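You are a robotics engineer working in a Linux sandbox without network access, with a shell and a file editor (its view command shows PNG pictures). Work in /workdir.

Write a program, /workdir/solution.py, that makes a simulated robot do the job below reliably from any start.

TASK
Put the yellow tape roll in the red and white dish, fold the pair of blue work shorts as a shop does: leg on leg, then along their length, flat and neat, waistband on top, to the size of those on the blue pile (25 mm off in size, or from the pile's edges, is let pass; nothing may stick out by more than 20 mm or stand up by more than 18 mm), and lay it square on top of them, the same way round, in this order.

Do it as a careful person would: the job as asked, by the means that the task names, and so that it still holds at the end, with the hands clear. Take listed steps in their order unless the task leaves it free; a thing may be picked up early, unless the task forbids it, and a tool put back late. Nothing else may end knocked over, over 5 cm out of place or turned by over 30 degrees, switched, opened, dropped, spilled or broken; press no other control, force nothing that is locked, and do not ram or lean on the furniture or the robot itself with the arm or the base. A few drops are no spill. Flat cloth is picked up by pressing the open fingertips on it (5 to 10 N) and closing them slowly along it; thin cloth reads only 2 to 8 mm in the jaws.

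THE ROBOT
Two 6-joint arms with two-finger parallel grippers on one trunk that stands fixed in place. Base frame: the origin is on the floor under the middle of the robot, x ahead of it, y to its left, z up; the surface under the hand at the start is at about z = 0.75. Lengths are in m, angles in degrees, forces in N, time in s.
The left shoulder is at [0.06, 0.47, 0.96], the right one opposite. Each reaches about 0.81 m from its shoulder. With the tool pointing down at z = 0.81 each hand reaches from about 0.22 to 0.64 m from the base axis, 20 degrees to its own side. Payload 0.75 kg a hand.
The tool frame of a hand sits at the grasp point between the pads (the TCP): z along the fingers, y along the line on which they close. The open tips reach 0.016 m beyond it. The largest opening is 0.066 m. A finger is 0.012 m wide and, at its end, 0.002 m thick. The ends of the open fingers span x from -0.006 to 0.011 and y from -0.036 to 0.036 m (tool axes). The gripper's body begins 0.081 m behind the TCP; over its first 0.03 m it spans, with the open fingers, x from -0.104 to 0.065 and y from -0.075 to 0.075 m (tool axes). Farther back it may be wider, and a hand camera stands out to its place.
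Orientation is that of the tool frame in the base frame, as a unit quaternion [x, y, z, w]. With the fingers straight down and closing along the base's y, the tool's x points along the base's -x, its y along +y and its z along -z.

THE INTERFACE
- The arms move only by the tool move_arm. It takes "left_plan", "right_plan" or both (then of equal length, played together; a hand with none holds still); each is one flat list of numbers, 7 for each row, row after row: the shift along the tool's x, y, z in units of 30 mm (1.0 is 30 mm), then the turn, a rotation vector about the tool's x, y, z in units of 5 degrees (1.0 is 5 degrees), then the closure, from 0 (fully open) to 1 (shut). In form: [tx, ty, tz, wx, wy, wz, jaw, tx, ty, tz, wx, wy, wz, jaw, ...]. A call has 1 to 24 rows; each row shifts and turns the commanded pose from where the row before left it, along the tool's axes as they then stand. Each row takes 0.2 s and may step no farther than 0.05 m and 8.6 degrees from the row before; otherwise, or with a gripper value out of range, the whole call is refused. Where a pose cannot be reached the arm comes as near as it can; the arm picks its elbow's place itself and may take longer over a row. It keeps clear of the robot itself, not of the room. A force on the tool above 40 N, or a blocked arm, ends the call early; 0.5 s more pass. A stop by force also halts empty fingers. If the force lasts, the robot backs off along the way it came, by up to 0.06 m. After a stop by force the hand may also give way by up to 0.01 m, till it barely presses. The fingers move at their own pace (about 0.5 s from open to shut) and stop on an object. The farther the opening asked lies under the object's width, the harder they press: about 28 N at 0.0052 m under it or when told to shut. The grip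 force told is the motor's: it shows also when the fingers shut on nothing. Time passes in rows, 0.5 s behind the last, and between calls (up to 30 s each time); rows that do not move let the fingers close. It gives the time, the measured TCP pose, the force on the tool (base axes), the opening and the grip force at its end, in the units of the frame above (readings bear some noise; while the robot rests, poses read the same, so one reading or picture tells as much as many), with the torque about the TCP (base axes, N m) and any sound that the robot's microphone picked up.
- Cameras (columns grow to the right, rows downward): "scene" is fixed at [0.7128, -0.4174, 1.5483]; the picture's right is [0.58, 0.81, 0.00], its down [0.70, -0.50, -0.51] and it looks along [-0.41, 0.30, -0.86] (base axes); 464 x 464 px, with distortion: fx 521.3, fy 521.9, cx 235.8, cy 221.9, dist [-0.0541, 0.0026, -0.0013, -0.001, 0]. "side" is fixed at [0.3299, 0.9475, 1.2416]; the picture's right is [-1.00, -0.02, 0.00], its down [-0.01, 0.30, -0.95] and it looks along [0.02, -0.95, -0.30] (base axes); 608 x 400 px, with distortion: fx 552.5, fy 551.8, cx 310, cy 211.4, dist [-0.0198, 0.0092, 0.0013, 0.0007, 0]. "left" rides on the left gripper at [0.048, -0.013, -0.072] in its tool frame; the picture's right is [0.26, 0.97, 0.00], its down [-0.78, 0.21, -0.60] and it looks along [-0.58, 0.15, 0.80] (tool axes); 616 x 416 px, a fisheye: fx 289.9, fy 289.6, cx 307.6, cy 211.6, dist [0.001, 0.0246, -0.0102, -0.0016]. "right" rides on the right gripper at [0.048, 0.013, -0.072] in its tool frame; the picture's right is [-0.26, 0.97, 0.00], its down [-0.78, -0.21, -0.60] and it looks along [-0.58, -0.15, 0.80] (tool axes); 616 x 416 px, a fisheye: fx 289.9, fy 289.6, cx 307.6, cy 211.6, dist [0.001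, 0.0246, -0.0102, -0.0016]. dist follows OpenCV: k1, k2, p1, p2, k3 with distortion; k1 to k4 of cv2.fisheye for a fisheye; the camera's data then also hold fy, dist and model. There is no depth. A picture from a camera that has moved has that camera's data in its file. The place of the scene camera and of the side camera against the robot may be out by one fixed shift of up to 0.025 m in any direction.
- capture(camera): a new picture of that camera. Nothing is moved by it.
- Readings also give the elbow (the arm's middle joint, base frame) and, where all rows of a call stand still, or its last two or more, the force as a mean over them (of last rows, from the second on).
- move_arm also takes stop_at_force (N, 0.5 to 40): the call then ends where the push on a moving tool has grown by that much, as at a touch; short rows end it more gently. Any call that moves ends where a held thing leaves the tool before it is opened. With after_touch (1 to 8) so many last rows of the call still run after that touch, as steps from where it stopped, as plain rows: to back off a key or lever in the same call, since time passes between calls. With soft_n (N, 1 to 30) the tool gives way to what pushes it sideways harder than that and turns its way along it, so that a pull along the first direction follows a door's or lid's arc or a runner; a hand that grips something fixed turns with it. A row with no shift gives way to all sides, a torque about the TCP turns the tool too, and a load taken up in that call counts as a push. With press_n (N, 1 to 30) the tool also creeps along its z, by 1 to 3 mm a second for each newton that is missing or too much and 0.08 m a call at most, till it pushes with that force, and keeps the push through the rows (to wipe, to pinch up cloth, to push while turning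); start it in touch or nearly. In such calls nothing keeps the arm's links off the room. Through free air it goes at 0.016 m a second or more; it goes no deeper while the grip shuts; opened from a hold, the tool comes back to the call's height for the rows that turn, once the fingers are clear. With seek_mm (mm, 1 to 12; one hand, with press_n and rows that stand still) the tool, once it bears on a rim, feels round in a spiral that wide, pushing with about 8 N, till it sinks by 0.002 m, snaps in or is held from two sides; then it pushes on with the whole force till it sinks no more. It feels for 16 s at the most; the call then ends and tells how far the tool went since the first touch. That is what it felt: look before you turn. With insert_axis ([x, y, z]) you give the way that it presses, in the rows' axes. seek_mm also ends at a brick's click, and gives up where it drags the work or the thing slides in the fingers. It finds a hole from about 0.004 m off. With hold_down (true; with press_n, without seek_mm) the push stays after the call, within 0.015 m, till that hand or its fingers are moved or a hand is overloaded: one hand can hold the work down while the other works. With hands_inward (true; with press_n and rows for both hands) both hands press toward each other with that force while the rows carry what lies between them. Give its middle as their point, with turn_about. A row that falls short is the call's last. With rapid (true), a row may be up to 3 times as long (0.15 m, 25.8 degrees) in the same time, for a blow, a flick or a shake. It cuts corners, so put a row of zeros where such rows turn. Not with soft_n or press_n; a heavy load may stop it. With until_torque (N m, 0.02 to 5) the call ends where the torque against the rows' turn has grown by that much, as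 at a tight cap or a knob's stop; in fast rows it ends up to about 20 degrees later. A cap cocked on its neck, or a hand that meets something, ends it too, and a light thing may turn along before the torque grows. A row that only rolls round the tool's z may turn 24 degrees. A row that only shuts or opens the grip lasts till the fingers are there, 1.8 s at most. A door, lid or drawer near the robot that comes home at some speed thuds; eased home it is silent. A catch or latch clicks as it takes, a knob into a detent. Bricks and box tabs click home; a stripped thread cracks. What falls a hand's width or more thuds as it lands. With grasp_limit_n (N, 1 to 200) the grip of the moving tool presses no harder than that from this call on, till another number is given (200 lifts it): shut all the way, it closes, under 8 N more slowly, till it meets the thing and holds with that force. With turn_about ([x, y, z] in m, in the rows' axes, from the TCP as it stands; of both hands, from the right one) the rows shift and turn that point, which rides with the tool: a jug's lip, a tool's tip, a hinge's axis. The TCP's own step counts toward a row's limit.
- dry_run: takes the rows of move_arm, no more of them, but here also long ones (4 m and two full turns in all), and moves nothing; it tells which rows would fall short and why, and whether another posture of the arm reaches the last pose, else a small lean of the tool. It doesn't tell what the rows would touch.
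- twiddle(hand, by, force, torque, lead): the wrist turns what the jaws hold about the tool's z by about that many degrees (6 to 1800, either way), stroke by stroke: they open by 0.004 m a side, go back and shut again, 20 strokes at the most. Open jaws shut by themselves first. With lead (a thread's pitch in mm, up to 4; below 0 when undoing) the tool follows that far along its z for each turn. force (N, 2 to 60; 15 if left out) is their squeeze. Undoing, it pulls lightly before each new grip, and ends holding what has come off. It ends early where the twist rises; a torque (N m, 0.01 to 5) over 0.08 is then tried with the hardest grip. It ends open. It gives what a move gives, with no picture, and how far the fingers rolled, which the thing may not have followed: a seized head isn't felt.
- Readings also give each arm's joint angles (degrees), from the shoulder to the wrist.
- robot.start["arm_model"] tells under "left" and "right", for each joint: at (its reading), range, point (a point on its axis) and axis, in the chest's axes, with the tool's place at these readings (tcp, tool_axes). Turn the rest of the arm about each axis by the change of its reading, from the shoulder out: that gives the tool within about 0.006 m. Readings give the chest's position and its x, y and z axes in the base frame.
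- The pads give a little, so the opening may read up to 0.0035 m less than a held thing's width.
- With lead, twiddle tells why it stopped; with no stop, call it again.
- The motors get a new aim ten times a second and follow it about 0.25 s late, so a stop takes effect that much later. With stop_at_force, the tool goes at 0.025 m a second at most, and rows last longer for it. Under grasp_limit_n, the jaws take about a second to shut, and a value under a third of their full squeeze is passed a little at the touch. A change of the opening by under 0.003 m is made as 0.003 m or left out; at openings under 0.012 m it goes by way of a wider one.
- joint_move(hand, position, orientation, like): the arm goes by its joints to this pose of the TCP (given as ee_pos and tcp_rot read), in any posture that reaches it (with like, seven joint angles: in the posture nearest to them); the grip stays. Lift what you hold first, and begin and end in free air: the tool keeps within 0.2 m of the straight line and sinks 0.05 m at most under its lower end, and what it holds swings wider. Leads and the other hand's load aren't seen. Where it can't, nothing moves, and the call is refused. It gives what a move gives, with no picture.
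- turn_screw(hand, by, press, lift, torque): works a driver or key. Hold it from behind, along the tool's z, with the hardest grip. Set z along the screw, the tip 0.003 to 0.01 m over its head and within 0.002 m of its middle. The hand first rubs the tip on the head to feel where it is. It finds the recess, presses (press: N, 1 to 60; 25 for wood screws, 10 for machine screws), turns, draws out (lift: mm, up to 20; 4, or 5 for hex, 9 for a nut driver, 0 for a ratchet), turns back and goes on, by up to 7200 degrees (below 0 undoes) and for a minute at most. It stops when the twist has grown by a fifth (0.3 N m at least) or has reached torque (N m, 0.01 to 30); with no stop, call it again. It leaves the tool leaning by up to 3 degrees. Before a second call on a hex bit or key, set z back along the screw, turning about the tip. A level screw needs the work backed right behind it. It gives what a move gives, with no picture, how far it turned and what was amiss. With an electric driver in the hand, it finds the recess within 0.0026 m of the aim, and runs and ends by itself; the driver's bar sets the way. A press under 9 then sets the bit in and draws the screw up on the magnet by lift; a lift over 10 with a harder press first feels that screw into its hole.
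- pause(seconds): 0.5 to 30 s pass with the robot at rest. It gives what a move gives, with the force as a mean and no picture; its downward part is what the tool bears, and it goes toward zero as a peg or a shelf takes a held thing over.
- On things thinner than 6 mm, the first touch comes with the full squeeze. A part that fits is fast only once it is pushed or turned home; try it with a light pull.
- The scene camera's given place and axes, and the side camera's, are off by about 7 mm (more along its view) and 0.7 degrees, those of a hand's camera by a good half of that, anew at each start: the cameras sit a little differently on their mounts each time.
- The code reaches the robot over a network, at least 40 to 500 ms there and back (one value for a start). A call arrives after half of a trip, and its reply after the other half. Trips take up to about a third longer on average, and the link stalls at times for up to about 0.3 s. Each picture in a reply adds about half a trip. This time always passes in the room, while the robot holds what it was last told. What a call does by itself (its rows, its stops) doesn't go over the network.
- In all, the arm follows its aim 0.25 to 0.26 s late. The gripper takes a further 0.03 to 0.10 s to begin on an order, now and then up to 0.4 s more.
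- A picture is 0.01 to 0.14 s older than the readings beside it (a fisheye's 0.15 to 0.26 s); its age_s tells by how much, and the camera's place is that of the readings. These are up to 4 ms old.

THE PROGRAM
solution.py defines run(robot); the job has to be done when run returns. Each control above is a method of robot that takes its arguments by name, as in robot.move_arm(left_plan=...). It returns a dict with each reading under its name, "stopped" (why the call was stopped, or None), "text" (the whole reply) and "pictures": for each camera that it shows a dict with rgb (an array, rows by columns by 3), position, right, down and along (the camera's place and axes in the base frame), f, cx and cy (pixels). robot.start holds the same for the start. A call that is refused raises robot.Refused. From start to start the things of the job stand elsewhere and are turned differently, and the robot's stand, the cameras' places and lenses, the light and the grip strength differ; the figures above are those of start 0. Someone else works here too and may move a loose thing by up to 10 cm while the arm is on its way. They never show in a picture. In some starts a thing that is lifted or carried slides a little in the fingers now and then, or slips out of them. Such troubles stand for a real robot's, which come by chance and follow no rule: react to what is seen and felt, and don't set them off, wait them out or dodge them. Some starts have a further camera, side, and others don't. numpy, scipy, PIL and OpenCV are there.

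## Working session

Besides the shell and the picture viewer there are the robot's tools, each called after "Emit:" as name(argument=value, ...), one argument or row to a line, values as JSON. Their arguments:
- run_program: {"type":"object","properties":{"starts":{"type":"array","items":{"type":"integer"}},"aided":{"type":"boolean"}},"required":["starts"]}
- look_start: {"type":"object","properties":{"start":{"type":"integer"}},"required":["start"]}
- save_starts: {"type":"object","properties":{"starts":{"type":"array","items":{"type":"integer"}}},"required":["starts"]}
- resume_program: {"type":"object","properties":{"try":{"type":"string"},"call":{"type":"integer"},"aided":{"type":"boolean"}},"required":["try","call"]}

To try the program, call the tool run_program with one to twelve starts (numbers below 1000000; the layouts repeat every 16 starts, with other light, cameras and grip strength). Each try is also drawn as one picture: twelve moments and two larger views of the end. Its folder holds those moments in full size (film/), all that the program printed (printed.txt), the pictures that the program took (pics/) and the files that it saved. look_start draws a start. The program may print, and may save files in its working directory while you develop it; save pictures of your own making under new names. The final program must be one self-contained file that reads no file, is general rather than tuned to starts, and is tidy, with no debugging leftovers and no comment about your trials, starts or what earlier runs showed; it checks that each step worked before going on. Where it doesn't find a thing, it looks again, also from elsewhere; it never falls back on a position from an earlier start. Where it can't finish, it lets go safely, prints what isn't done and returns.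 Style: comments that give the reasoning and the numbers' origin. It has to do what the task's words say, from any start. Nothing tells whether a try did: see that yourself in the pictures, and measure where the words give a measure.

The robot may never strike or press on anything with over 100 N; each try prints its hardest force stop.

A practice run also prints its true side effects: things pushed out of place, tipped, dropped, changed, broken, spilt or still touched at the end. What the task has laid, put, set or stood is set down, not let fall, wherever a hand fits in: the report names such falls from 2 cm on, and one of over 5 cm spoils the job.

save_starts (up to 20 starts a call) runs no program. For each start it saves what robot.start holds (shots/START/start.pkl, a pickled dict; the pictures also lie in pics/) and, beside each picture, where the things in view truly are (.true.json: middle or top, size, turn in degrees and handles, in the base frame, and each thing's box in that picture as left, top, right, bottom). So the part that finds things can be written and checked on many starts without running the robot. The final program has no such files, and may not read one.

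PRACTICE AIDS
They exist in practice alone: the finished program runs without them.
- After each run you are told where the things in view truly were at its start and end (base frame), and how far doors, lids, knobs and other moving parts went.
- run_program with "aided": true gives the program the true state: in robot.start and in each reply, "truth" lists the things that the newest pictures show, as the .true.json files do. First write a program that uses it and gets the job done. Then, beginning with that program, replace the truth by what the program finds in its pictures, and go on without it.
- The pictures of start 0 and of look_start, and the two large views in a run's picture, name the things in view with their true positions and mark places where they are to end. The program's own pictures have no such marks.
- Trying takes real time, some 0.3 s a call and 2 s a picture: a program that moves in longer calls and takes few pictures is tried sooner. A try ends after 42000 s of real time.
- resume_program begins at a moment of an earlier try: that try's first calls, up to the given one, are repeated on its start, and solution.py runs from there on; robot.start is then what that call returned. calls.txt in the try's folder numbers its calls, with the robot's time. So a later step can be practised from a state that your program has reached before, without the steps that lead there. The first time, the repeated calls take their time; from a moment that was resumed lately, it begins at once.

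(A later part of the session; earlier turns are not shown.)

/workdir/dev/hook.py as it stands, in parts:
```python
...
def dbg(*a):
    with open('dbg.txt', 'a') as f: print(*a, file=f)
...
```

View /workdir/tmp/a.png

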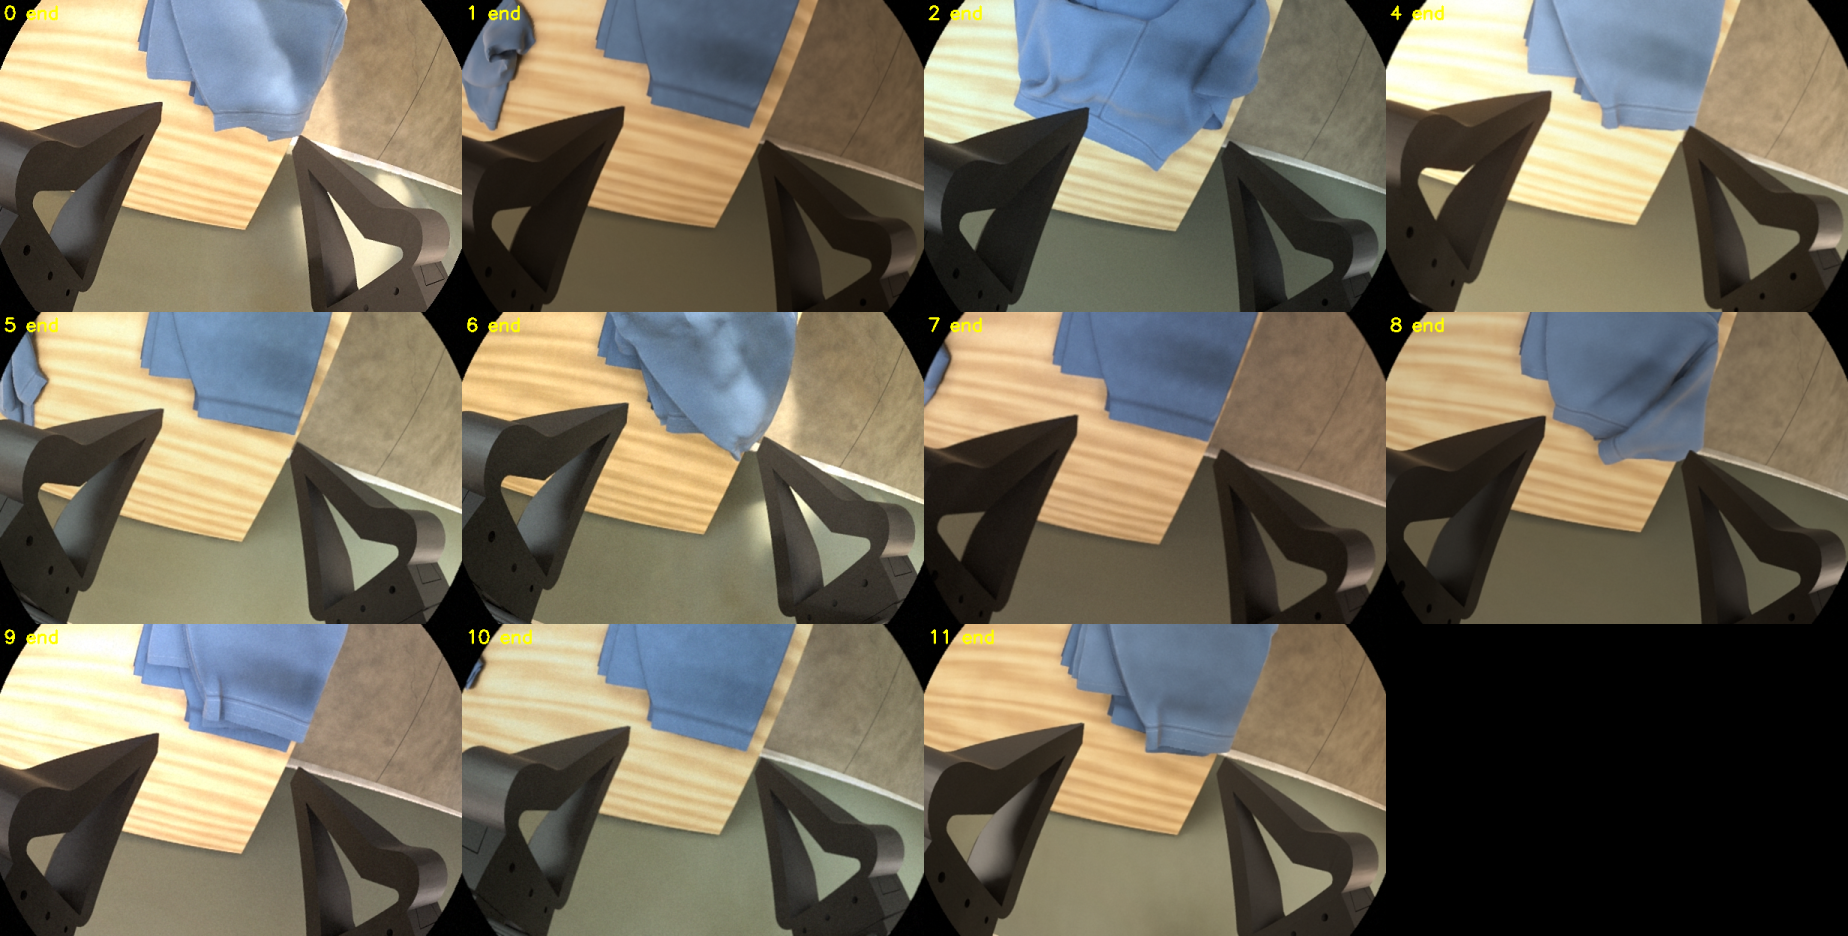

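View /workdir/tmp/b.png

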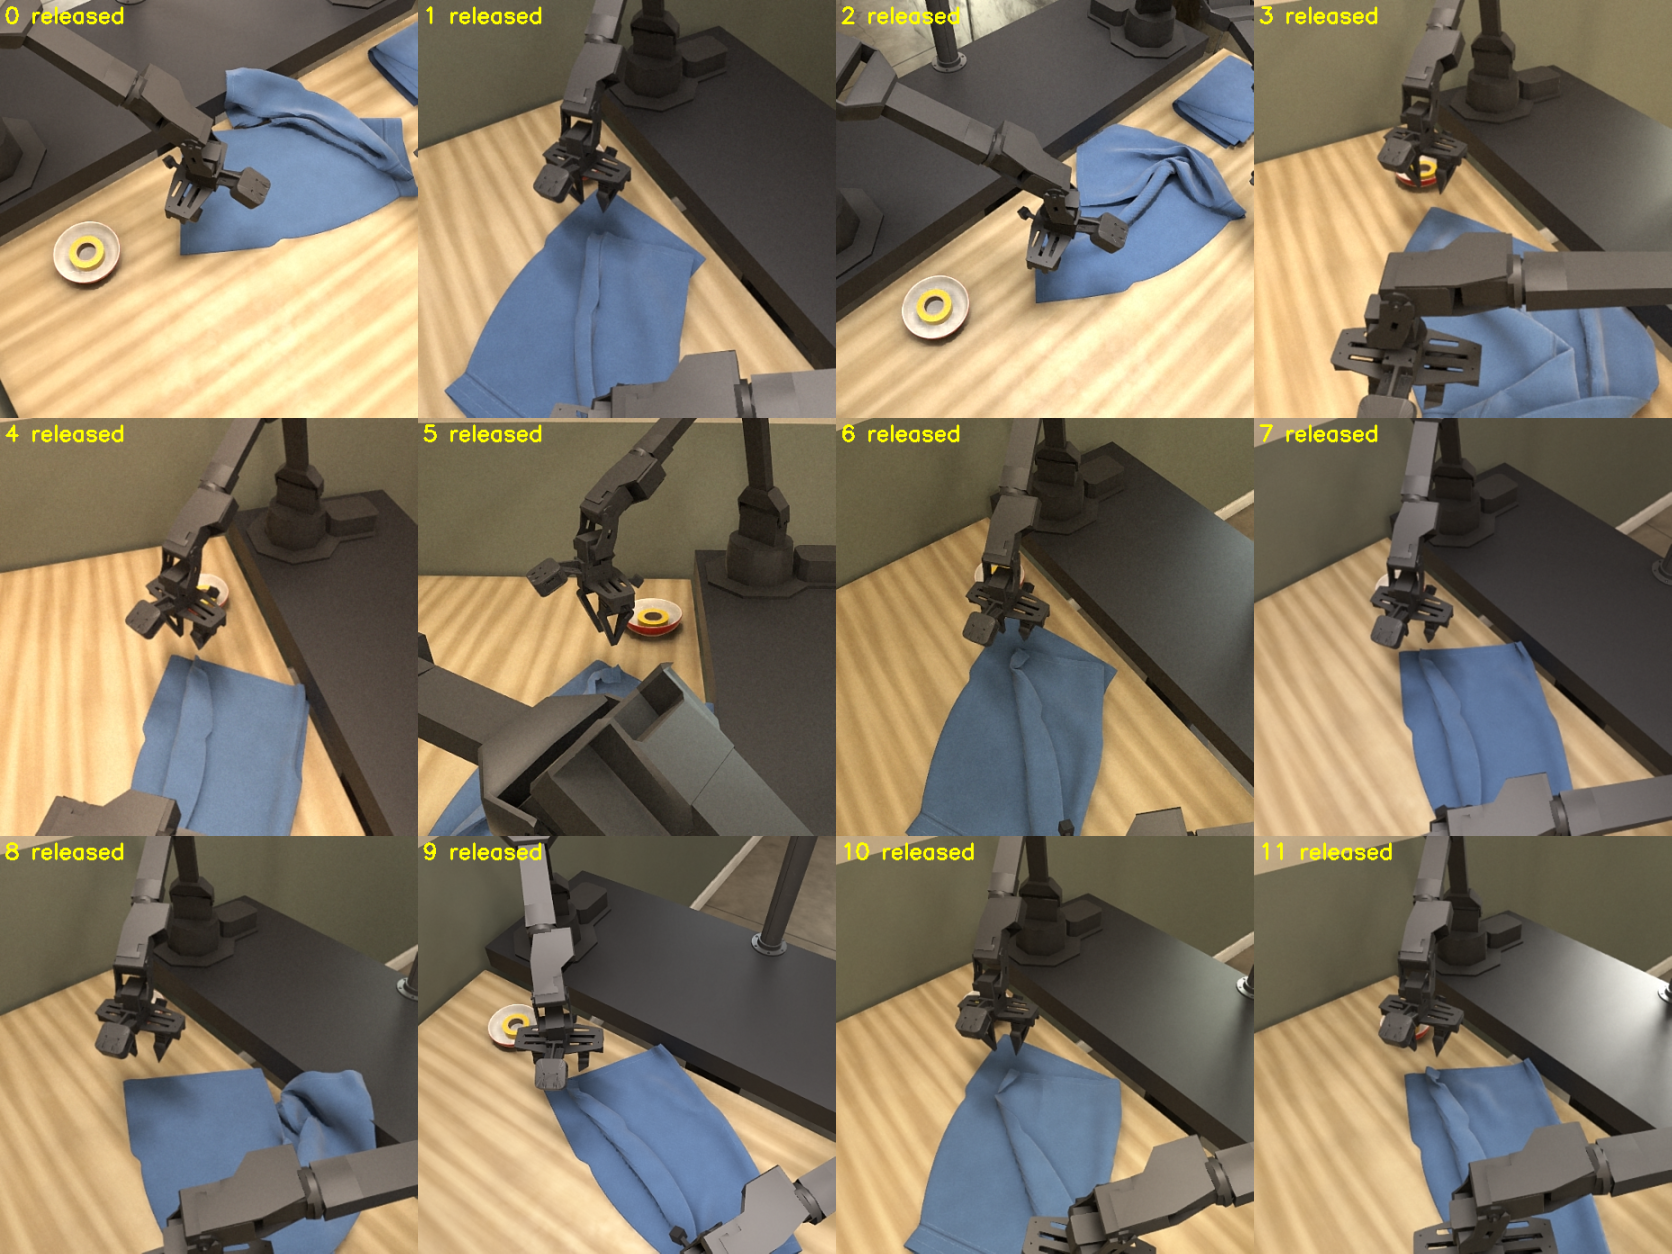

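```bash
cd /workdir; cat > tmp/lg.sh <<'E'
#!/bin/bash
# usage: lg.sh run start from_pattern [to_pattern] : compact log
f=runs/$(printf %03d $1)_start$2/dbg.txt
awk -v a="$3" -v b="${4:-ZZZZ}" '$0~a{p=1} p{print} p&&$0~b{exit}' $f | sed -E 's/\([0-9]+\)//; s/\[ +/[/g; s/ +\]/]/g; s/ +/ /g; s/insert_axis=\[[^]]*\]//; s/, /,/g; s/0\.([0-9])/.\1/g' | cut -c1-${W:-190}
E
chmod +x tmp/lg.sh; tmp/lg.sh 16 9 mounts
```

```text
mounts {'left': [[3.2,.2,3.2],[2.5,1.1,3.3],[3.8,1.4,3.3]],'right': [[3.3,3.7,-6.2],[4.3,5.0,-6.6],[3.9,5.1,-6.9]]}
 30 t=27.0 approach:633 move L n=9 p=[.276 .253 .791] d=[3 -5 7] F=[2 -2 4] w=.0530 g=0 
 31 t=27.8 touch:623 settle L n=1 p=[.273 .256 .783] d=[0 -2 -1] F=[2 -2 5] w=.0530 g=0 
 32 t=28.7 touch:624 move L n=1 p=[.273 .256 .769] d=[0 -2 1] F=[-1 -1 13] w=.0532 g=0 
 33 t=3.0 touch:627 grip L n=4 p=[.273 .256 .769] d=[0 -1 1] F=[2 -2 7] w=.0530 g=0 press_n=4 
 34 t=32.6 draw_hem_in:804 move L n=10 p=[.304 .058 .77] d=[0 5 2] F=[-6 12 8] w=.0528 g=0 press_n=4 
 35 t=33.8 draw_hem_in:805 move L n=3 p=[.304 .054 .863] d=[0 1 -5] F=[-1 2 -6] w=.0530 g=0 
 36 t=37.1 find_corner:790 move L n=14 p=[.658 .225 .872] d=[-8 -2 -3] F=[-15 4 1] w=.0659 g=0 
 37 cap left find_corner:791 corners [[.215,.108,.752],[.223,-.298,.754],[.703,-.179,.755],[.684,.215,.759]] top .79 neck [.703,.02,.752]
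 fit WAIST_CORNER guess [.682 .218] 14.5 -> [.683 .216] 12.4 seen .22 left w=[-1.3 -1.4 .9] dp=[-0. 0. -0.]
 38 t=38.2 take_waist:824 move L n=2 p=[.67 .217 .807] d=[3 -2 6] F=[4 -1 4] w=.0659 g=0 
 39 t=39.0 touch:623 settle L n=1 p=[.666 .218 .8] d=[0 -1 -1] F=[6 0 3] w=.0659 g=0 
 40 t=39.8 touch:624 move L n=1 p=[.666 .22 .783] d=[-1 0 -1] F=[-3 1 3] w=.0659 g=0 
 41 t=41.4 touch:627 grip L n=4 p=[.668 .219 .783] d=[1 0 -1] F=[-11 5 11] w=.0657 g=0 press_n=3  
 42 t=43.3 take_waist:827 move L n=7 p=[.682 .168 .782] d=[2 8 -2] F=[-20 11 7] w=.0659 g=0 press_n=3  
 43 t=44.7 take_waist:829 move L n=1 p=[.679 .166 .782] d=[-2 -2 -1] F=[-1 0 0] w=.0032 g=28 
 44 t=45.4 take_waist:830 shut L n=1 p=[.679 .166 .782] d=[-2 -2 -1] F=[-2 0 0] w=.0032 g=28 
 45 t=47.9 find_corner:790 move R n=9 p=[.255 .095 .86] d=[-1 -5 -8] F=[-5 -17 -1] w=.0657 g=0 
 46 cap right find_corner:791 corners [[.212,.118,.752],[.223,-.298,.754],[.703,-.179,.755],[.684,.163,.776]] top .797 neck [.703,.02,.752]
 fit HEM_CORNER guess [.211 .112] 29.5 -> [.211 .114] 27.7 seen .12 right w=[-1.1 -.7 .1] dp=[0. -0. -0.]
 47 t=49.0 approach:633 move R n=2 p=[.251 .1 .785] d=[3 -1 1] F=[-1 -3 3] w=.0458 g=0 
 48 t=49.8 touch:624 move R n=1 p=[.25 .102 .769] d=[3 0 1] F=[0 -2 7] w=.0456 g=0 
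 49 t=51.1 touch:627 grip R n=4 p=[.251 .103 .769] d=[3 2 1] F=[-4 -15 10] w=.0456 g=0 press_n=7 
 50 t=57.4 pinch:640 shut R n=2 p=[.251 .106 .769] d=[3 5 0] F=[-1 -4 11] w=.0040 g=9 press_n=7 
 51 t=58.1 pinch:640 shut R n=1 p=[.251 .106 .769] d=[3 5 0] F=[-1 -5 10] w=.0040 g=9 press_n=7 
 52 t=58.9 pinch:640 shut R n=1 p=[.251 .106 .769] d=[3 5 0] F=[-1 -4 10] w=.0040 g=8 press_n=7 
 53 t=59.7 pinch:640 shut R n=1 p=[.251 .106 .769] d=[3 5 0] F=[-1 -3 11] w=.0040 g=8 press_n=7 
== take_hem [.035 .267]
 54 cap left gripped corners [[.227,.103,.751],[.223,-.298,.754],[.703,-.179,.755],[.685,.163,.777]] top .798 neck [.703,.02,.752]
 55 cap right gripped corners [[.227,.103,.751],[.223,-.298,.754],[.703,-.179,.755],[.685,.163,.777]] top .798 neck [.703,.02,.752]
 56 t=65.2 draw_round:877 move L n=24 p=[.292 .378 .875] d=[8 -3 19] F=[9 -5 -4] w=.0030 g=28 
 56 t=65.2 draw_round:877 move R n=24 p=[.13 -.011 1.03] d=[2 13 7] F=[3 16 3] w=.0046 g=3 
 57 cap scene draw_round:880 corners [[.117,-.024,.999],[.388,-.259,.754],[.562,.204,.755],[.295,.376,.867]] top 1.028 neck [.401,.313,.776]
 fit LOWER_HALF guess [.124 -.066] 53.5 -> [.125 -.076] 54.6 seen .64 scene w=[-.1 .4 -.9] dp=[-13. 3. -0.]
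 58 t=69.5 lay_flap:894 move L n=18 p=[.517 .203 .788] d=[-3 3 -2] F=[-5 4 3] w=.0029 g=28 
 58 t=69.5 lay_flap:894 move R n=18 p=[.361 -.2 .8] d=[-2 3 10] F=[0 2 4] w=.0046 g=4 
 59 t=7.3 lay_flap:895 settle R n=1 p=[.364 -.202 .788] d=[1 1 -2] F=[0 2 4] w=.0047 g=3 
 60 t=71.7 lay_flap:896 grip L n=1 p=[.518 .202 .787] d=[-1 1 -2] F=[8 -4 1] w=.0258 g=0 
 60 t=71.7 lay_flap:896 grip R n=1 p=[.363 -.204 .786] d=[0 -1 -3] F=[-6 -5 2] w=.0456 g=0 
 61 t=73.2 lay_flap:898 move L n=5 p=[.556 .174 .849] d=[-1 1 -15] F=[-3 2 -5] w=.0258 g=0 
 61 t=73.2 lay_flap:898 move R n=5 p=[.362 -.204 .853] d=[-1 -2 -8] F=[0 1 -6] w=.0456 g=0 
== lay_flap
 62 cap scene released corners [[.335,-.204,.76],[.388,-.259,.754],[.562,.204,.755],[.53,.193,.775]] top .792 neck [.413,.304,.769]
 63 t=77.1 approach:633 move L n=16 p=[.395 .113 .798] d=[3 0 11] F=[2 -2 4] w=.0399 g=0 
 63 t=77.1 approach:633 move R n=16 p=[.289 -.13 .793] d=[3 -1 6] F=[2 1 4] w=.0395 g=0 
 64 t=77.8 touch:623 settle L n=1 p=[.393 .114 .787] d=[1 0 0] F=[4 -3 2] w=.0399 g=0 
 64 t=77.8 touch:623 settle R n=1 p=[.286 -.129 .786] d=[0 1 -1] F=[1 1 4] w=.0395 g=0 
 65 t=78.6 touch:624 move L n=1 p=[.393 .114 .772] d=[1 0 1] F=[3 -2 6] w=.0399 g=0 
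 65 t=78.6 touch:624 move R n=1 p=[.285 -.13 .772] d=[0 0 1] F=[1 1 4] w=.0395 g=0 
 66 t=8.0 touch:627 grip L n=4 p=[.393 .114 .771] d=[1 0 0] F=[3 -1 6] w=.0399 g=0 press_n=2 
 66 t=8.0 touch:627 grip R n=4 p=[.285 -.13 .771] d=[0 0 0] F=[1 0 7] w=.0395 g=0 press_n=2 
 67 t=8.9 stroke_outward:913 move L n=2 p=[.39 .115 .778] d=[-2 1 -1] F=[-4 5 -4] w=.0399 g=0 
 67 t=8.9 stroke_outward:913 move R n=2 p=[.282 -.133 .776] d=[-3 -4 -3] F=[0 -1 -7] w=.0395 g=0 
 68 t=81.9 stroke_outward:913 move L n=2 p=[.418 .094 .776] d=[-2 1 -3] F=[-10 11 1] w=.0399 g=0 
 68 t=81.9 stroke_outward:913 move R n=2 p=[.311 -.15 .778] d=[-3 0 -1] F=[-2 -1 -6] w=.0395 g=0 
 69 t=82.9 stroke_outward:913 move L n=2 p=[.451 .07 .778] d=[-2 0 -1] F=[-12 13 1] w=.0399 g=0 
 69 t=82.9 stroke_outward:913 move R n=2 p=[.343 -.172 .778] d=[-4 1 -1] F=[-2 -3 1] w=.0395 g=0 
 70 t=83.8 stroke_outward:913 move L n=2 p=[.485 .048 .778] d=[-1 0 -1] F=[-16 16 1] w=.0399 g=0 
 70 t=83.8 stroke_outward:913 move R n=2 p=[.378 -.195 .779] d=[-1 1 1] F=[-7 -6 2] w=.0395 g=0 
 71 t=84.8 stroke_outward:913 move L n=2 p=[.518 .024 .778] d=[0 -1 -2] F=[-16 14 3] w=.0399 g=0 
 71 t=84.8 stroke_outward:913 move R n=2 p=[.411 -.218 .779] d=[-1 1 0] F=[-9 -5 2] w=.0395 g=0 
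 72 t=85.7 stroke_outward:914 move L n=2 p=[.505 .037 .83] d=[3 1 -10] F=[-2 3 -5] w=.0399 g=0 
 72 t=85.7 stroke_outward:914 move R n=2 p=[.399 -.21 .835] d=[3 -3 -4] F=[0 -1 -5] w=.0395 g=0 
 73 t=88.9 find_pile:671 move L n=13 p=[.376 .556 1.135] d=[-4 -4 5] F=[-6 -1 -7] w=.0659 g=0 
 74 cap left find_pile:672 corners [[.381,-.247,.772],[.388,-.259,.753],[.562,.204,.755],[.537,.189,.774]] top .788 neck [.414,.302,.77]
 fit PILE guess [.22 .69] .0 -> [.222 .7] .7 seen .70 left w=[-.1 -1.8 1.3] dp=[-0. -0. -1.]
 75 t=9.9 approach:633 move R n=6 p=[.345 -.025 .789] d=[1 -2 2] F=[-4 -8 2] w=.0395 g=0 
 76 t=91.6 touch:624 move R n=1 p=[.345 -.024 .772] d=[2 -1 1] F=[-4 -6 4] w=.0395 g=0 
 77 t=93.0 touch:627 grip R n=4 p=[.346 -.024 .771] d=[2 0 0] F=[-4 -9 7] w=.0397 g=1 press_n=2 
 78 t=94.0 stroke_outward:913 move R n=2 p=[.346 -.021 .782] d=[2 2 3] F=[-3 -5 -2] w=.0395 g=0 
 79 t=94.9 stroke_outward:913 move R n=2 p=[.373 -.039 .783] d=[1 5 4] F=[4 6 -1] w=.0395 g=0 
 80 t=95.9 stroke_outward:913 move R n=2 p=[.403 -.066 .778] d=[-1 0 -1] F=[7 8 -1] w=.0395 g=0 
 81 t=96.8 stroke_outward:913 move R n=2 p=[.434 -.091 .776] d=[-3 -1 -3] F=[1 2 2] w=.0395 g=0 
 82 t=97.8 stroke_outward:913 move R n=2 p=[.468 -.113 .777] d=[-2 0 -2] F=[-12 -10 2] w=.0395 g=0 
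 83 t=98.8 stroke_outward:914 move R n=2 p=[.457 -.103 .828] d=[4 -1 -11] F=[0 0 -6] w=.0395 g=0 
 84 t=10.9 find_strip:919 move L n=8 p=[.358 .204 1.051] d=[1 5 1] F=[-8 7 -5] w=.0659 g=0 
 84 t=10.9 find_strip:919 move R n=8 p=[.36 -.194 1.055] d=[0 1 5] F=[1 1 -5] w=.0655 g=0 
 85 cap left find_strip:921 corners [[.381,-.247,.772],[.388,-.259,.753],[.562,.204,.755],[.537,.189,.774]] top .788 neck [.414,.302,.77]
 86 cap right find_strip:921 corners [[.381,-.247,.772],[.388,-.259,.753],[.562,.204,.755],[.537,.189,.774]] top .788 neck [.414,.302,.77]
 87 cap scene find_strip:921 corners [[.381,-.247,.772],[.388,-.259,.753],[.562,.204,.755],[.537,.189,.774]] top .788 neck [.414,.302,.77]
 fit STRIP guess [.125 -.076] 54.6 -> [.127 -.079] 53.7 seen 1.39 left w=[-2. -1.1 1.2] dp=[-0. 2. 4.] right w=[-1.4 -1.1 -.9] dp=[-0. -1. -1.] scene w=[-.2 .4 -.8] dp=[-11. 1. 1.]
 88 t=103.3 approach:633 move L n=7 p=[.285 .056 .795] d=[6 -5 8] F=[2 -3 4] w=.0659 g=0 
 88 t=103.3 approach:633 move R n=7 p=[.448 -.067 .79] d=[0 -2 3] F=[-7 -6 2] w=.0655 g=0 
 89 t=104.1 touch:623 settle L n=1 p=[.279 .062 .785] d=[0 2 -2] F=[3 -3 4] w=.0659 g=0 
 90 t=104.8 touch:624 move L n=1 p=[.279 .062 .772] d=[0 1 1] F=[2 -1 6] w=.0659 g=0 
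 90 t=104.8 touch:624 move R n=1 p=[.45 -.066 .774] d=[1 -1 3] F=[-8 -7 7] w=.0657 g=1 
 91 t=106.2 touch:627 grip L n=4 p=[.28 .061 .772] d=[1 1 1] F=[-2 4 13] w=.0659 g=1 press_n=8 
 91 t=106.2 touch:627 grip R n=4 p=[.45 -.064 .774] d=[1 0 3] F=[-8 -10 11] w=.0659 g=1 press_n=8 
 92 t=108.2 pinch:640 shut L n=3 p=[.28 .059 .772] d=[1 -1 0] F=[2 -4 4] w=.0207 g=2 press_n=8 STOP stopped in row 2 (left hand): the held thing left the tool; the commanded pose is now the 
 92 t=108.2 pinch:640 shut R n=3 p=[.451 -.061 .773] d=[2 3 0] F=[-3 -2 4] w=.0219 g=2 press_n=8 STOP stopped in row 2 (left hand): the held thing left the tool; the commanded pose is now th
 93 t=11.2 pinch:640 shut L n=1 p=[.283 .054 .774] d=[3 -5 2] F=[-5 8 11] w=.0078 g=28 press_n=8 
 93 t=11.2 pinch:640 shut R n=1 p=[.452 -.057 .773] d=[1 5 0] F=[-5 -7 11] w=.0070 g=28 press_n=8 
 94 t=115.6 fold_along_length:982 move L n=24 p=[.534 .052 1.032] d=[-65 3 -8] F=[-19 12 -8] w=.0072 g=28 
 94 t=115.6 fold_along_length:982 move R n=24 p=[.427 -.115 1.043] d=[6 -54 3] F=[14 12 2] w=.0067 g=29 
 95 t=117.4 fold_along_length:982 move L n=5 p=[.603 .041 1.033] d=[4 -9 -7] F=[-2 1 2] w=.0070 g=28 
 95 t=117.4 fold_along_length:982 move R n=5 p=[.424 -.054 1.046] d=[3 7 6] F=[-11 -13 -8] w=.0067 g=28 
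 96 t=12.9 fold_along_length:984 move L n=14 p=[.458 .274 .799] d=[2 -5 4] F=[13 -6 -4] w=.0067 g=28 
 96 t=12.9 fold_along_length:984 move R n=14 p=[.283 .168 .794] d=[5 0 -1] F=[2 4 3] w=.0067 g=28 
 97 t=122.3 fold_along_length:987 grip R n=1 p=[.283 .168 .794] d=[2 0 -1] F=[4 11 0] w=.0327 g=0 
 98 t=123.8 fold_along_length:988 move R n=5 p=[.294 .143 .927] d=[0 1 -3] F=[2 8 -3] w=.0327 g=0 
== fold_along_length
 99 cap scene fold2 corners [[.301,.045,.751],[.308,.02,.754],[.453,-.033,.754],[.453,-.013,.779]] top .804 neck [.609,.058,.771]
100 cap side fold2 corners [[.301,.045,.751],[.308,.02,.754],[.453,-.033,.754],[.453,-.013,.779]] top .804 neck [.609,.058,.771]
101 t=126.0 draw_onto_pile:1041 move L n=7 p=[.459 .274 .856] d=[2 -1 1] F=[9 -5 -4] w=.0067 g=28 
101 t=126.0 draw_onto_pile:1041 move R n=7 p=[.37 -.056 1.08] d=[0 4 0] F=[0 1 -5] w=.0655 g=0 
102 cap right draw_onto_pile:1043 corners [[.303,.061,.751],[.315,.037,.753],[.459,-.012,.754],[.459,.007,.779]] top .865 neck [.615,.078,.768]
 fit PILE guess [.222 .7] .7 -> [.222 .699] .6 seen .27 right w=[.1 -.9 -.5] dp=[0. 1. 1.]
103 cap right watch_tow:1036 corners [[.303,.061,.751],[.315,.037,.753],[.46,-.012,.754],[.459,.007,.779]] top .865 neck [.615,.078,.768]
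 fit TRAILING_SIDES guess [.478 .319] -58.0 -> [.479 .319] -59.5 seen .23 right w=[-1.1 -.8 .2] dp=[-0. -0. -0.]
104 t=128.2 draw_onto_pile:1055 move L n=7 p=[.537 .402 .852] d=[-5 -3 -3] F=[-12 0 0] w=.0067 g=28 
105 cap right watch_tow:1036 corners [[.36,.207,.751],[.369,.183,.753],[.508,.118,.754],[.51,.138,.779]] top .861 neck [.673,.19,.768]
 fit TRAILING_SIDES guess [.562 .444] -66.4 -> [.564 .444] -65.7 seen .20 right w=[-1. -.8 .2] dp=[-0. 0. 0.]
106 t=13.3 draw_onto_pile:1055 move L n=7 p=[.496 .547 .855] d=[3 -5 0] F=[13 1 -3] w=.0067 g=28 
107 cap right watch_tow:1036 corners [[.45,.277,.751],[.473,.263,.752],[.617,.288,.754],[.609,.306,.778]] top .863 neck [.717,.437,.769]
 fit TRAILING_SIDES guess [.506 .595] -46.8 -> [.509 .605] -41.7 seen .31 right w=[-1.7 -.6 .2] dp=[-0. -1. -1.]
108 t=132.6 draw_onto_pile:1055 move L n=8 p=[.367 .623 .858] d=[5 0 3] F=[11 4 -3] w=.0068 g=28 
109 cap right watch_tow:1036 corners [[.485,.376,.751],[.51,.374,.752],[.608,.468,.753],[.597,.479,.773]] top .867 neck [.621,.646,.766]
 fit TRAILING_SIDES guess [.35 .669] -14.7 -> [.345 .674] -8.5 seen .39 right w=[-1.4 -.9 -.4] dp=[0. -0. -0.]
110 t=134.3 draw_onto_pile:1055 move L n=5 p=[.281 .587 .856] d=[2 2 1] F=[10 4 -2] w=.0067 g=28 
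111 cap right watch_tow:1036 corners [[.49,.415,.751],[.512,.42,.752],[.569,.537,.752],[.557,.541,.774]] top .866 neck [.522,.705,.798]
 fit TRAILING_SIDES guess [.245 .619] 13.2 -> [.237 .63] 21.9 seen .29 right w=[-1.6 -1.2 -.6] dp=[1. -1. -1.]
112 t=136.7 draw_onto_pile:1055 move L n=8 p=[.243 .438 .857] d=[0 4 2] F=[4 0 2] w=.0065 g=28 
113 cap right watch_tow:1036 corners [[.509,.451,.751],[.52,.47,.752],[.496,.599,.788],[.476,.586,.809]] top .866 neck [.338,.684,.803]
 fit TRAILING_SIDES guess [.194 .434] 6.5 -> [.182 .438] 68.7 seen .17 right w=[-1.3 -1.2 -.7] dp=[1. -0. -0.]
114 t=138.4 draw_onto_pile:1055 move L n=5 p=[.206 .517 .853] d=[1 -5 -2] F=[1 -1 5] w=.0065 g=28 
115 cap right watch_tow:1036 corners [[.458,.418,.767],[.475,.426,.77],[.487,.572,.787],[.466,.564,.81]] top .862 neck [.36,.699,.8]
 fit TRAILING_SIDES guess [.159 .531] 38.6 -> [.15 .539] 38.1 seen .16 right w=[-1.6 -1.2 -.5] dp=[1. -1. -1.]
116 t=14.3 draw_onto_pile:1055 move L n=6 p=[.236 .648 .853] d=[-4 -3 -2] F=[-6 -8 -1] w=.0065 g=28 
117 t=141.2 draw_onto_pile:1060 move L n=2 p=[.242 .653 .826] d=[2 2 4] F=[0 3 9] w=.0065 g=28 
118 t=142.0 draw_onto_pile:1061 settle L n=1 p=[.241 .652 .821] d=[0 1 -2] F=[0 1 9] w=.0065 g=28 
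119 t=142.9 draw_onto_pile:1062 grip L n=1 p=[.24 .651 .819] d=[-1 0 -2] F=[1 2 6] w=.0325 g=0 
120 t=144.5 draw_onto_pile:1063 move L n=5 p=[.266 .653 .953] d=[-5 -1 -9] F=[-1 0 -6] w=.0325 g=0 
== draw_onto_pile
121 cap right placed corners [[.367,.415,.784],[.385,.417,.785],[.479,.528,.787],[.457,.535,.81]] top .819 neck [.457,.707,.798]
122 t=145.8 _body:1164 move L n=3 p=[.361 .623 1.045] d=[-2 1 -5] F=[-8 -4 -5] w=.0655 g=0 
123 cap left above corners [[.367,.415,.784],[.385,.417,.785],[.479,.528,.787],[.457,.535,.81]] top .819 neck [.457,.707,.798]
124 t=149.0 approach:633 move L n=13 p=[.248 .641 .832] d=[6 1 6] F=[2 0 5] w=.0655 g=0 
125 t=149.8 touch:623 settle L n=1 p=[.242 .639 .825] d=[0 -1 -1] F=[2 1 5] w=.0655 g=0 
126 t=15.6 touch:624 move L n=1 p=[.241 .639 .809] d=[-1 -1 -1] F=[2 0 6] w=.0655 g=0 
127 t=151.9 touch:627 grip L n=4 p=[.241 .64 .806] d=[0 0 -4] F=[2 0 14] w=.0655 g=0 press_n=8 
128 t=152.9 pat:1071 move L n=2 p=[.239 .639 .869] d=[-3 -1 -2] F=[0 -1 -7] w=.0655 g=0 
129 cap right pat corners [[.367,.415,.784],[.385,.417,.785],[.479,.528,.787],[.456,.535,.81]] top .819 neck [.457,.707,.798]
130 t=154.8 approach:633 move L n=6 p=[.246 .478 .831] d=[2 3 5] F=[2 1 5] w=.0655 g=0 
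131 t=155.6 touch:623 settle L n=1 p=[.243 .475 .823] d=[0 0 -3] F=[1 2 4] w=.0655 g=0 
132 t=156.4 touch:624 move L n=1 p=[.243 .475 .81] d=[0 0 0] F=[3 1 6] w=.0655 g=0 
133 t=157.7 touch:627 grip L n=4 p=[.244 .475 .804] d=[0 0 -6] F=[2 1 12] w=.0654 g=0 press_n=8 
134 t=159.1 touch:627 grip L n=4 p=[.244 .475 .804] d=[0 0 0] F=[3 0 12] w=.0654 g=0 press_n=8 
135 t=16.1 pat:1071 move L n=2 p=[.241 .474 .868] d=[-2 -1 -2] F=[-1 1 -7] w=.0655 g=0 
136 cap right pat corners [[.367,.415,.784],[.385,.417,.785],[.478,.528,.787],[.455,.534,.811]] top .819 neck [.458,.707,.799]
137 t=161.9 _body:1168 move L n=6 p=[.381 .55 1.075] d=[-3 -2 -5] F=[-7 -3 -6] w=.0655 g=0 
138 cap left end corners [[.367,.415,.784],[.385,.417,.785],[.478,.528,.787],[.455,.534,.811]] top .819 neck [.458,.707,.799]
139 cap right end corners [[.367,.415,.784],[.385,.417,.785],[.478,.528,.787],[.455,.534,.811]] top .819 neck [.458,.707,.799]
```

```bash
cd /workdir; for k in 0 1 2 3 4 5 6 7 8 9 10 11; do echo "== $k"; W=150 tmp/lg.sh 16 $k "take_waist:829" "released" | grep -E "take_waist:830|fit HEM|pinch:640|draw_round:8|LOWER|released|lay_flap:894.*R" | sed -E 's/press_n=[0-9]+//; s/pinch:640 shut//' | awk '/ R n=[12] p=.*g=/{split($0,a,"w="); s=s" | "$2" w="a[2]; next} {if(s){print s; s=""} print}' | cut -c1-200; done
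```

```text
== 0
 44 t=49.1 take_waist:830 shut L n=1 p=[.675 .158 .789] d=[0 -3 5] F=[-9 3 3] w=.0036 g=17 
 fit HEM_CORNER guess [.213 .109] 29.3 -> [.215 .112] 27.3 seen .12 right w=[-.3 .5 1.2] dp=[-0. -0. -0.]
 | t=61.7 w=.0043 g=7   | t=62.6 w=.0043 g=7   | t=63.4 w=.0043 g=7   | t=64.3 w=.0043 g=7  
 56 t=7.2 draw_round:877 move L n=24 p=[.291 .375 .871] d=[7 -5 16] F=[8 -4 -5] w=.0036 g=17 
 56 t=7.2 draw_round:877 move R n=24 p=[.128 -.014 1.032] d=[-1 12 9] F=[1 14 4] w=.0043 g=0 
 57 cap scene draw_round:880 corners [[.109,.012,.835],[.393,-.265,.753],[.567,.197,.755],[.291,.386,.87]] top .881 neck [.404,.308,.767]
 fit LOWER_HALF guess [.127 -.067] 53.8 -> [.133 -.084] 54.8 seen .83 scene w=[-.4 -.1 -.4] dp=[1. -4. 7.]
 58 t=74.7 lay_flap:894 move R n=18 p=[.371 -.207 .798] d=[-1 2 8] F=[0 0 4] w=.0043 g=0 
 62 cap scene released corners [[.13,.03,.835],[.393,-.265,.753],[.567,.197,.755],[.536,.2,.781]] top .847 neck [.409,.304,.766]
== 1
 45 t=48.8 take_waist:830 shut L n=1 p=[.689 .168 .795] d=[1 -3 5] F=[-15 5 3] w=.0020 g=33 
 fit HEM_CORNER guess [.229 .121] 3.2 -> [.229 .121] 28.6 seen .12 right w=[3.8 -.3 4.] dp=[0. 0. -0.]
 | t=61.7 w=.0042 g=12   | t=62.5 w=.0042 g=12   | t=63.3 w=.0042 g=12   | t=64.1 w=.0042 g=12  
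 58 t=66.6 draw_round:877 move L n=24 p=[.692 .168 .821] d=[407 -209 -34] F=[-1 0 -6] w=.0020 g=34 
 58 t=66.6 draw_round:877 move R n=24 p=[.267 .116 .868] d=[133 145 -155] F=[-2 -8 -1] w=.0036 g=23 
 59 t=68.0 draw_round:877 move L n=1 p=[.678 .183 .817] d=[393 -194 -38] F=[17 -8 -4] w=.0020 g=34 
 | t=68.0 w=.0034 g=30 
 60 cap scene draw_round:880 corners [[.241,.115,.828],[.223,-.298,.754],[.703,-.178,.756],[.681,.176,.807]] top .863 neck [.703,.017,.752]
 fit LOWER_HALF guess [.131 -.071] 54.5 -> [.137 -.095] 52.3 seen .09 scene w=[.6 .1 .3] dp=[13. -2. 6.]
 61 t=71.0 lay_flap:894 move R n=18 p=[.27 -.066 .873] d=[-99 131 83] F=[6 13 0] w=.0048 g=1 
 66 cap scene released corners [[.343,-.192,.768],[.285,-.316,.752],[.705,-.055,.761],[.574,.19,.791]] top .802 neck [.636,.126,.752]
== 2
 43 t=46.2 take_waist:830 shut L n=1 p=[.697 .166 .791] d=[3 -4 5] F=[-17 6 3] w=.0000 g=19 
 53 t=57.0 take_waist:830 shut L n=1 p=[.691 .16 .794] d=[3 -5 7] F=[-16 5 3] w=.0034 g=24 
 fit HEM_CORNER guess [.209 .122] 29.8 -> [.207 .127] 29.1 seen .12 right w=[-.3 1.9 3.9] dp=[0. -0. -0.]
 | t=64.6 w=.0214 g=1   | t=66.4 w=.0081 g=14   | t=67.3 w=.0081 g=13   | t=68.1 w=.0081 g=14  
 66 t=73.8 draw_round:877 move L n=24 p=[.297 .374 .87] d=[11 -6 16] F=[8 -4 -4] w=.0031 g=24 
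 66 t=73.8 draw_round:877 move R n=24 p=[.125 -.013 1.034] d=[-2 11 11] F=[1 18 6] w=.0077 g=0 
 67 cap scene draw_round:880 corners [[.154,.159,.691],[.399,-.251,.752],[.564,.211,.755],[.296,.367,.861]] top .886 neck [.392,.306,.768]
 fit LOWER_HALF guess [.123 -.065] 53.3 -> [.15 -.061] 53.1 seen .48 scene w=[.1 .2 -.6] dp=[-3. 6. 12.]
 68 t=78.4 lay_flap:894 move R n=19 p=[.383 -.189 .798] d=[-1 4 8] F=[-2 -1 3] w=.0077 g=0 
 72 cap scene released corners [[.153,.167,.696],[.4,-.25,.752],[.565,.212,.753],[.557,.205,.762]] top .815 neck [.428,.282,.764]
== 3
 44 t=58.5 take_waist:830 shut L n=1 p=[.688 .189 .793] d=[-3 0 1] F=[-5 0 -5] w=.0014 g=33 
 fit HEM_CORNER guess [.22 .101] 29.4 -> [.215 .1] 3.6 seen .12 right w=[-5.3 -2.9 .8] dp=[0. 0. -0.]
 | t=72.1 w=.0046 g=5   | t=73.2 w=.0046 g=5   | t=74.2 w=.0046 g=6   | t=75.2 w=.0046 g=6  
 56 t=81.9 draw_round:877 move L n=24 p=[.292 .379 .879] d=[8 -3 23] F=[8 -4 -4] w=.0014 g=33 
 56 t=81.9 draw_round:877 move R n=24 p=[.126 -.012 1.028] d=[1 10 5] F=[3 17 5] w=.0043 g=0 
 57 cap scene draw_round:880 corners [[.158,.123,.711],[.335,-.266,.752],[.561,.165,.754],[.284,.373,.885]] top .886 neck [.401,.28,.766]
 fit LOWER_HALF guess [.121 -.063] 53.0 -> [.121 -.091] 54.6 seen .43 scene w=[.2 .1 -1.1] dp=[1. -4. 6.]
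 58 t=86.8 lay_flap:894 move R n=18 p=[.359 -.214 .799] d=[0 3 9] F=[-1 -1 4] w=.0043 g=0 
 62 cap scene released corners [[.16,.137,.703],[.335,-.266,.752],[.563,.164,.754],[.518,.176,.784]] top .802 neck [.405,.275,.752]
== 4
 45 t=49.5 take_waist:830 shut L n=1 p=[.679 .165 .79] d=[-2 -2 3] F=[-11 3 1] w=.0027 g=27 
 fit HEM_CORNER guess [.208 .112] 29.1 -> [.21 .111] 29.2 seen .12 right w=[-3.4 -.3 1.8] dp=[-0. 0. -0.]
 | t=61.8 w=.0043 g=6   | t=62.6 w=.0043 g=6   | t=63.5 w=.0043 g=6   | t=64.3 w=.0043 g=7  
 57 t=7.1 draw_round:877 move L n=24 p=[.291 .377 .874] d=[5 -5 18] F=[8 -6 -5] w=.0027 g=27 
 57 t=7.1 draw_round:877 move R n=24 p=[.125 -.01 1.029] d=[0 12 6] F=[3 19 3] w=.0051 g=1 
 58 cap scene draw_round:880 corners [[.116,-.02,1.001],[.393,-.261,.754],[.563,.203,.755],[.292,.376,.863]] top 1.022 neck [.4,.311,.776]
 fit LOWER_HALF guess [.122 -.064] 53.1 -> [.126 -.08] 55.3 seen .61 scene w=[-.5 -.4 -1.] dp=[1. -2. 22.]
 59 t=74.7 lay_flap:894 move R n=18 p=[.365 -.2 .801] d=[-1 3 11] F=[0 -1 4] w=.0047 g=1 
 63 cap scene released corners [[.341,-.202,.759],[.393,-.261,.754],[.563,.204,.755],[.537,.197,.78]] top .787 neck [.415,.302,.77]
== 5
 45 t=55.0 take_waist:830 shut L n=1 p=[.674 .165 .791] d=[-1 -4 9] F=[-2 0 -2] w=.0019 g=33 
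 fit HEM_CORNER guess [.221 .103] 29.1 -> [.219 .104] 27.4 seen .12 right w=[-2.5 -1.7 -1.7] dp=[0. -0. -0.]
 | t=64.1 w=.0034 g=32  
 54 t=7.5 draw_round:877 move L n=24 p=[.287 .376 .875] d=[4 -5 19] F=[8 -6 -3] w=.0019 g=33 
 54 t=7.5 draw_round:877 move R n=24 p=[.13 -.013 1.029] d=[1 12 6] F=[3 17 3] w=.0032 g=33 
 55 cap scene draw_round:880 corners [[.116,-.011,.994],[.369,-.276,.755],[.565,.177,.756],[.291,.381,.862]] top 1.024 neck [.407,.296,.752]
 fit LOWER_HALF guess [.125 -.066] 53.6 -> [.112 -.079] 52.0 seen .67 scene w=[-.2 -.4 -.4] dp=[6. -3. 0.]
 56 t=75.6 lay_flap:894 move R n=19 p=[.345 -.213 .801] d=[0 2 11] F=[-1 2 4] w=.0032 g=33 
 60 cap scene released corners [[.32,-.199,.76],[.369,-.276,.755],[.564,.177,.755],[.533,.181,.773]] top .799 neck [.405,.294,.755]
== 6
 44 t=47.3 take_waist:830 shut L n=1 p=[.675 .161 .787] d=[0 0 7] F=[-16 6 1] w=.0040 g=30 
 fit HEM_CORNER guess [.232 .116] 3.1 -> [.228 .115] 3.1 seen .12 right w=[4.1 .9 .6] dp=[0. 0. -0.]
 | t=57.0 w=.0036 g=30  
 54 t=59.0 draw_round:877 move L n=24 p=[.675 .162 .813] d=[393 -218 -44] F=[-4 2 -6] w=.0040 g=30 
 54 t=59.0 draw_round:877 move R n=24 p=[.274 .112 .853] d=[140 141 -170] F=[2 9 -5] w=.0033 g=30 
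 55 t=59.8 draw_round:877 move L n=1 p=[.663 .178 .812] d=[381 -201 -44] F=[21 -8 -5] w=.0040 g=29 
 | t=59.8 w=.0033 g=31 
 56 cap scene draw_round:880 corners [[.246,.101,.817],[.229,-.299,.753],[.706,-.168,.755],[.675,.186,.809]] top .85 neck [.695,.031,.765]
 fit LOWER_HALF guess [.131 -.071] 54.5 -> [.144 -.092] 52.9 seen .08 scene w=[-.1 -.1 .4] dp=[5. -10. 8.]
 57 t=62.5 lay_flap:894 move R n=18 p=[.273 -.065 .876] d=[-97 132 86] F=[7 12 -2] w=.0033 g=30 
 62 cap scene released corners [[.343,-.185,.769],[.306,-.319,.752],[.709,-.034,.755],[.507,.206,.763]] top .787 neck [.627,.147,.752]
== 7
 45 t=46.5 take_waist:830 shut L n=1 p=[.669 .153 .782] d=[-1 -2 6] F=[-7 3 1] w=.0025 g=33 
 fit HEM_CORNER guess [.203 .115] 33.5 -> [.206 .122] 26.5 seen .12 right w=[-.7 -.7 -1.2] dp=[-0. -0. -0.]
 | t=53.4 w=.0218 g=2   | t=59.1 w=.0046 g=5   | t=59.8 w=.0046 g=5   | t=6.6 w=.0046 g=5  
 57 t=66.2 draw_round:877 move L n=24 p=[.311 .364 .873] d=[28 -16 17] F=[7 -3 -4] w=.0024 g=33 
 57 t=66.2 draw_round:877 move R n=24 p=[.129 -.009 1.029] d=[-1 17 6] F=[3 17 3] w=.0049 g=1 
 58 t=67.0 draw_round:877 move L n=1 p=[.289 .376 .874] d=[6 -4 18] F=[8 -3 -3] w=.0024 g=33 
 | t=67.0 w=.0049 g=1 
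 59 cap scene draw_round:880 corners [[.113,-.022,1.001],[.381,-.275,.754],[.567,.183,.755],[.285,.377,.876]] top 1.028 neck [.406,.3,.755]
 fit LOWER_HALF guess [.128 -.068] 54.0 -> [.128 -.087] 52.9 seen .64 scene w=[-.7 -.3 -1.5] dp=[5. -5. 17.]
 60 t=71.5 lay_flap:894 move R n=19 p=[.363 -.215 .8] d=[1 5 10] F=[1 1 5] w=.0050 g=2 
 64 cap scene released corners [[.333,-.215,.76],[.381,-.275,.753],[.566,.184,.755],[.548,.173,.772]] top .792 neck [.409,.295,.763]
== 8
 43 t=5.4 take_waist:830 shut L n=1 p=[.701 .179 .798] d=[2 -3 5] F=[-19 6 4] w=.0000 g=32 
 57 t=67.9 take_waist:830 shut L n=1 p=[.701 .163 .803] d=[4 -4 7] F=[-21 7 4] w=.0000 g=26 
 67 t=79.0 take_waist:830 shut L n=1 p=[.681 .178 .796] d=[-3 -1 2] F=[-8 2 -2] w=.0015 g=32 
 fit HEM_CORNER guess [.215 .111] 4.5 -> [.213 .113] 38.0 seen .12 right w=[1.6 -.2 2.8] dp=[0. -0. -0.]
 | t=87.1 w=.0226 g=0   | t=92.8 w=.0046 g=7   | t=93.7 w=.0046 g=7   | t=94.6 w=.0046 g=8  
 79 t=10.6 draw_round:877 move L n=24 p=[.287 .375 .875] d=[5 -6 18] F=[9 -4 -5] w=.0014 g=33 
 79 t=10.6 draw_round:877 move R n=24 p=[.129 -.015 1.032] d=[-1 11 9] F=[2 18 5] w=.0040 g=0 
 80 cap scene draw_round:880 corners [[.094,.064,.834],[.412,-.257,.753],[.563,.213,.755],[.252,.366,.862]] top .876 neck [.397,.313,.782]
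 fit LOWER_HALF guess [.127 -.068] 53.8 -> [.139 -.089] 57.7 seen .61 scene w=[0. .3 -.6] dp=[2. 2. 4.]
 81 t=105.4 lay_flap:894 move R n=18 p=[.383 -.199 .797] d=[-1 2 7] F=[-2 -1 3] w=.0040 g=0 
 85 cap scene released corners [[.105,.079,.834],[.412,-.256,.753],[.563,.214,.755],[.499,.216,.802]] top .854 neck [.408,.307,.767]
== 9
 44 t=45.4 take_waist:830 shut L n=1 p=[.679 .166 .782] d=[-2 -2 -1] F=[-2 0 0] w=.0032 g=28 
 fit HEM_CORNER guess [.211 .112] 29.5 -> [.211 .114] 27.7 seen .12 right w=[-1.1 -.7 .1] dp=[0. -0. -0.]
 | t=57.4 w=.0040 g=9   | t=58.1 w=.0040 g=9   | t=58.9 w=.0040 g=8   | t=59.7 w=.0040 g=8  
 56 t=65.2 draw_round:877 move L n=24 p=[.292 .378 .875] d=[8 -3 19] F=[9 -5 -4] w=.0030 g=28 
 56 t=65.2 draw_round:877 move R n=24 p=[.13 -.011 1.03] d=[2 13 7] F=[3 16 3] w=.0046 g=3 
 57 cap scene draw_round:880 corners [[.117,-.024,.999],[.388,-.259,.754],[.562,.204,.755],[.295,.376,.867]] top 1.028 neck [.401,.313,.776]
 fit LOWER_HALF guess [.124 -.066] 53.5 -> [.125 -.076] 54.6 seen .64 scene w=[-.1 .4 -.9] dp=[-13. 3. -0.]
 58 t=69.5 lay_flap:894 move R n=18 p=[.361 -.2 .8] d=[-2 3 10] F=[0 2 4] w=.0046 g=4 
 62 cap scene released corners [[.335,-.204,.76],[.388,-.259,.754],[.562,.204,.755],[.53,.193,.775]] top .792 neck [.413,.304,.769]
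== 10
 45 t=48.1 take_waist:830 shut L n=1 p=[.68 .155 .78] d=[-1 -4 1] F=[-8 2 1] w=.0032 g=31 
 fit HEM_CORNER guess [.215 .114] 34.7 -> [.216 .118] 31.6 seen .12 right w=[3.3 2.2 -1.3] dp=[-0. -0. -0.]
 | t=55.5 w=.0227 g=0   | t=61.3 w=.0067 g=18  
 55 t=64.0 draw_round:877 move L n=24 p=[.642 .176 .856] d=[356 -203 1] F=[19 -8 -5] w=.0032 g=31 
 55 t=64.0 draw_round:877 move R n=24 p=[.231 .131 .989] d=[102 157 -34] F=[0 -4 -2] w=.0035 g=33 
 56 cap scene draw_round:880 corners [[.212,.133,.963],[.231,-.301,.752],[.699,-.143,.755],[.646,.171,.85]] top .993 neck [.676,.053,.764]
 fit LOWER_HALF guess [.126 -.067] 53.8 -> [.139 -.087] 52.5 seen .10 scene w=[0. .3 .4] dp=[9. -7. 8.]
 57 t=66.8 lay_flap:894 move R n=17 p=[.255 -.033 .892] d=[-108 163 102] F=[4 11 -1] w=.0032 g=33 
 62 cap scene released corners [[.345,-.196,.778],[.291,-.331,.752],[.695,-.045,.755],[.503,.201,.755]] top .791 neck [.619,.14,.752]
== 11
 45 t=5.5 take_waist:830 shut L n=1 p=[.684 .168 .791] d=[-1 -2 5] F=[-13 5 0] w=.0026 g=22 
 fit HEM_CORNER guess [.218 .108] 35.0 -> [.217 .11] 32.2 seen .12 right w=[.2 .5 -0.] dp=[0. -0. -0.]
 | t=58.4 w=.0074 g=18  
 54 t=64.2 draw_round:877 move L n=24 p=[.289 .375 .874] d=[6 -6 18] F=[8 -5 -4] w=.0026 g=22 
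 54 t=64.2 draw_round:877 move R n=24 p=[.129 -.015 1.029] d=[-1 11 6] F=[1 17 4] w=.0035 g=9 
 55 cap scene draw_round:880 corners [[.106,-.033,1.005],[.387,-.271,.754],[.559,.193,.755],[.29,.369,.864]] top 1.03 neck [.397,.302,.775]
 fit LOWER_HALF guess [.126 -.067] 53.7 -> [.126 -.09] 55.4 seen .64 scene w=[-.3 .3 .3] dp=[6. -13. 9.]
 56 t=68.6 lay_flap:894 move R n=18 p=[.366 -.209 .8] d=[0 4 10] F=[1 2 4] w=.0032 g=9 
 60 cap scene released corners [[.328,-.218,.762],[.387,-.271,.754],[.559,.193,.755],[.539,.178,.78]] top .79 neck [.41,.292,.769]
```

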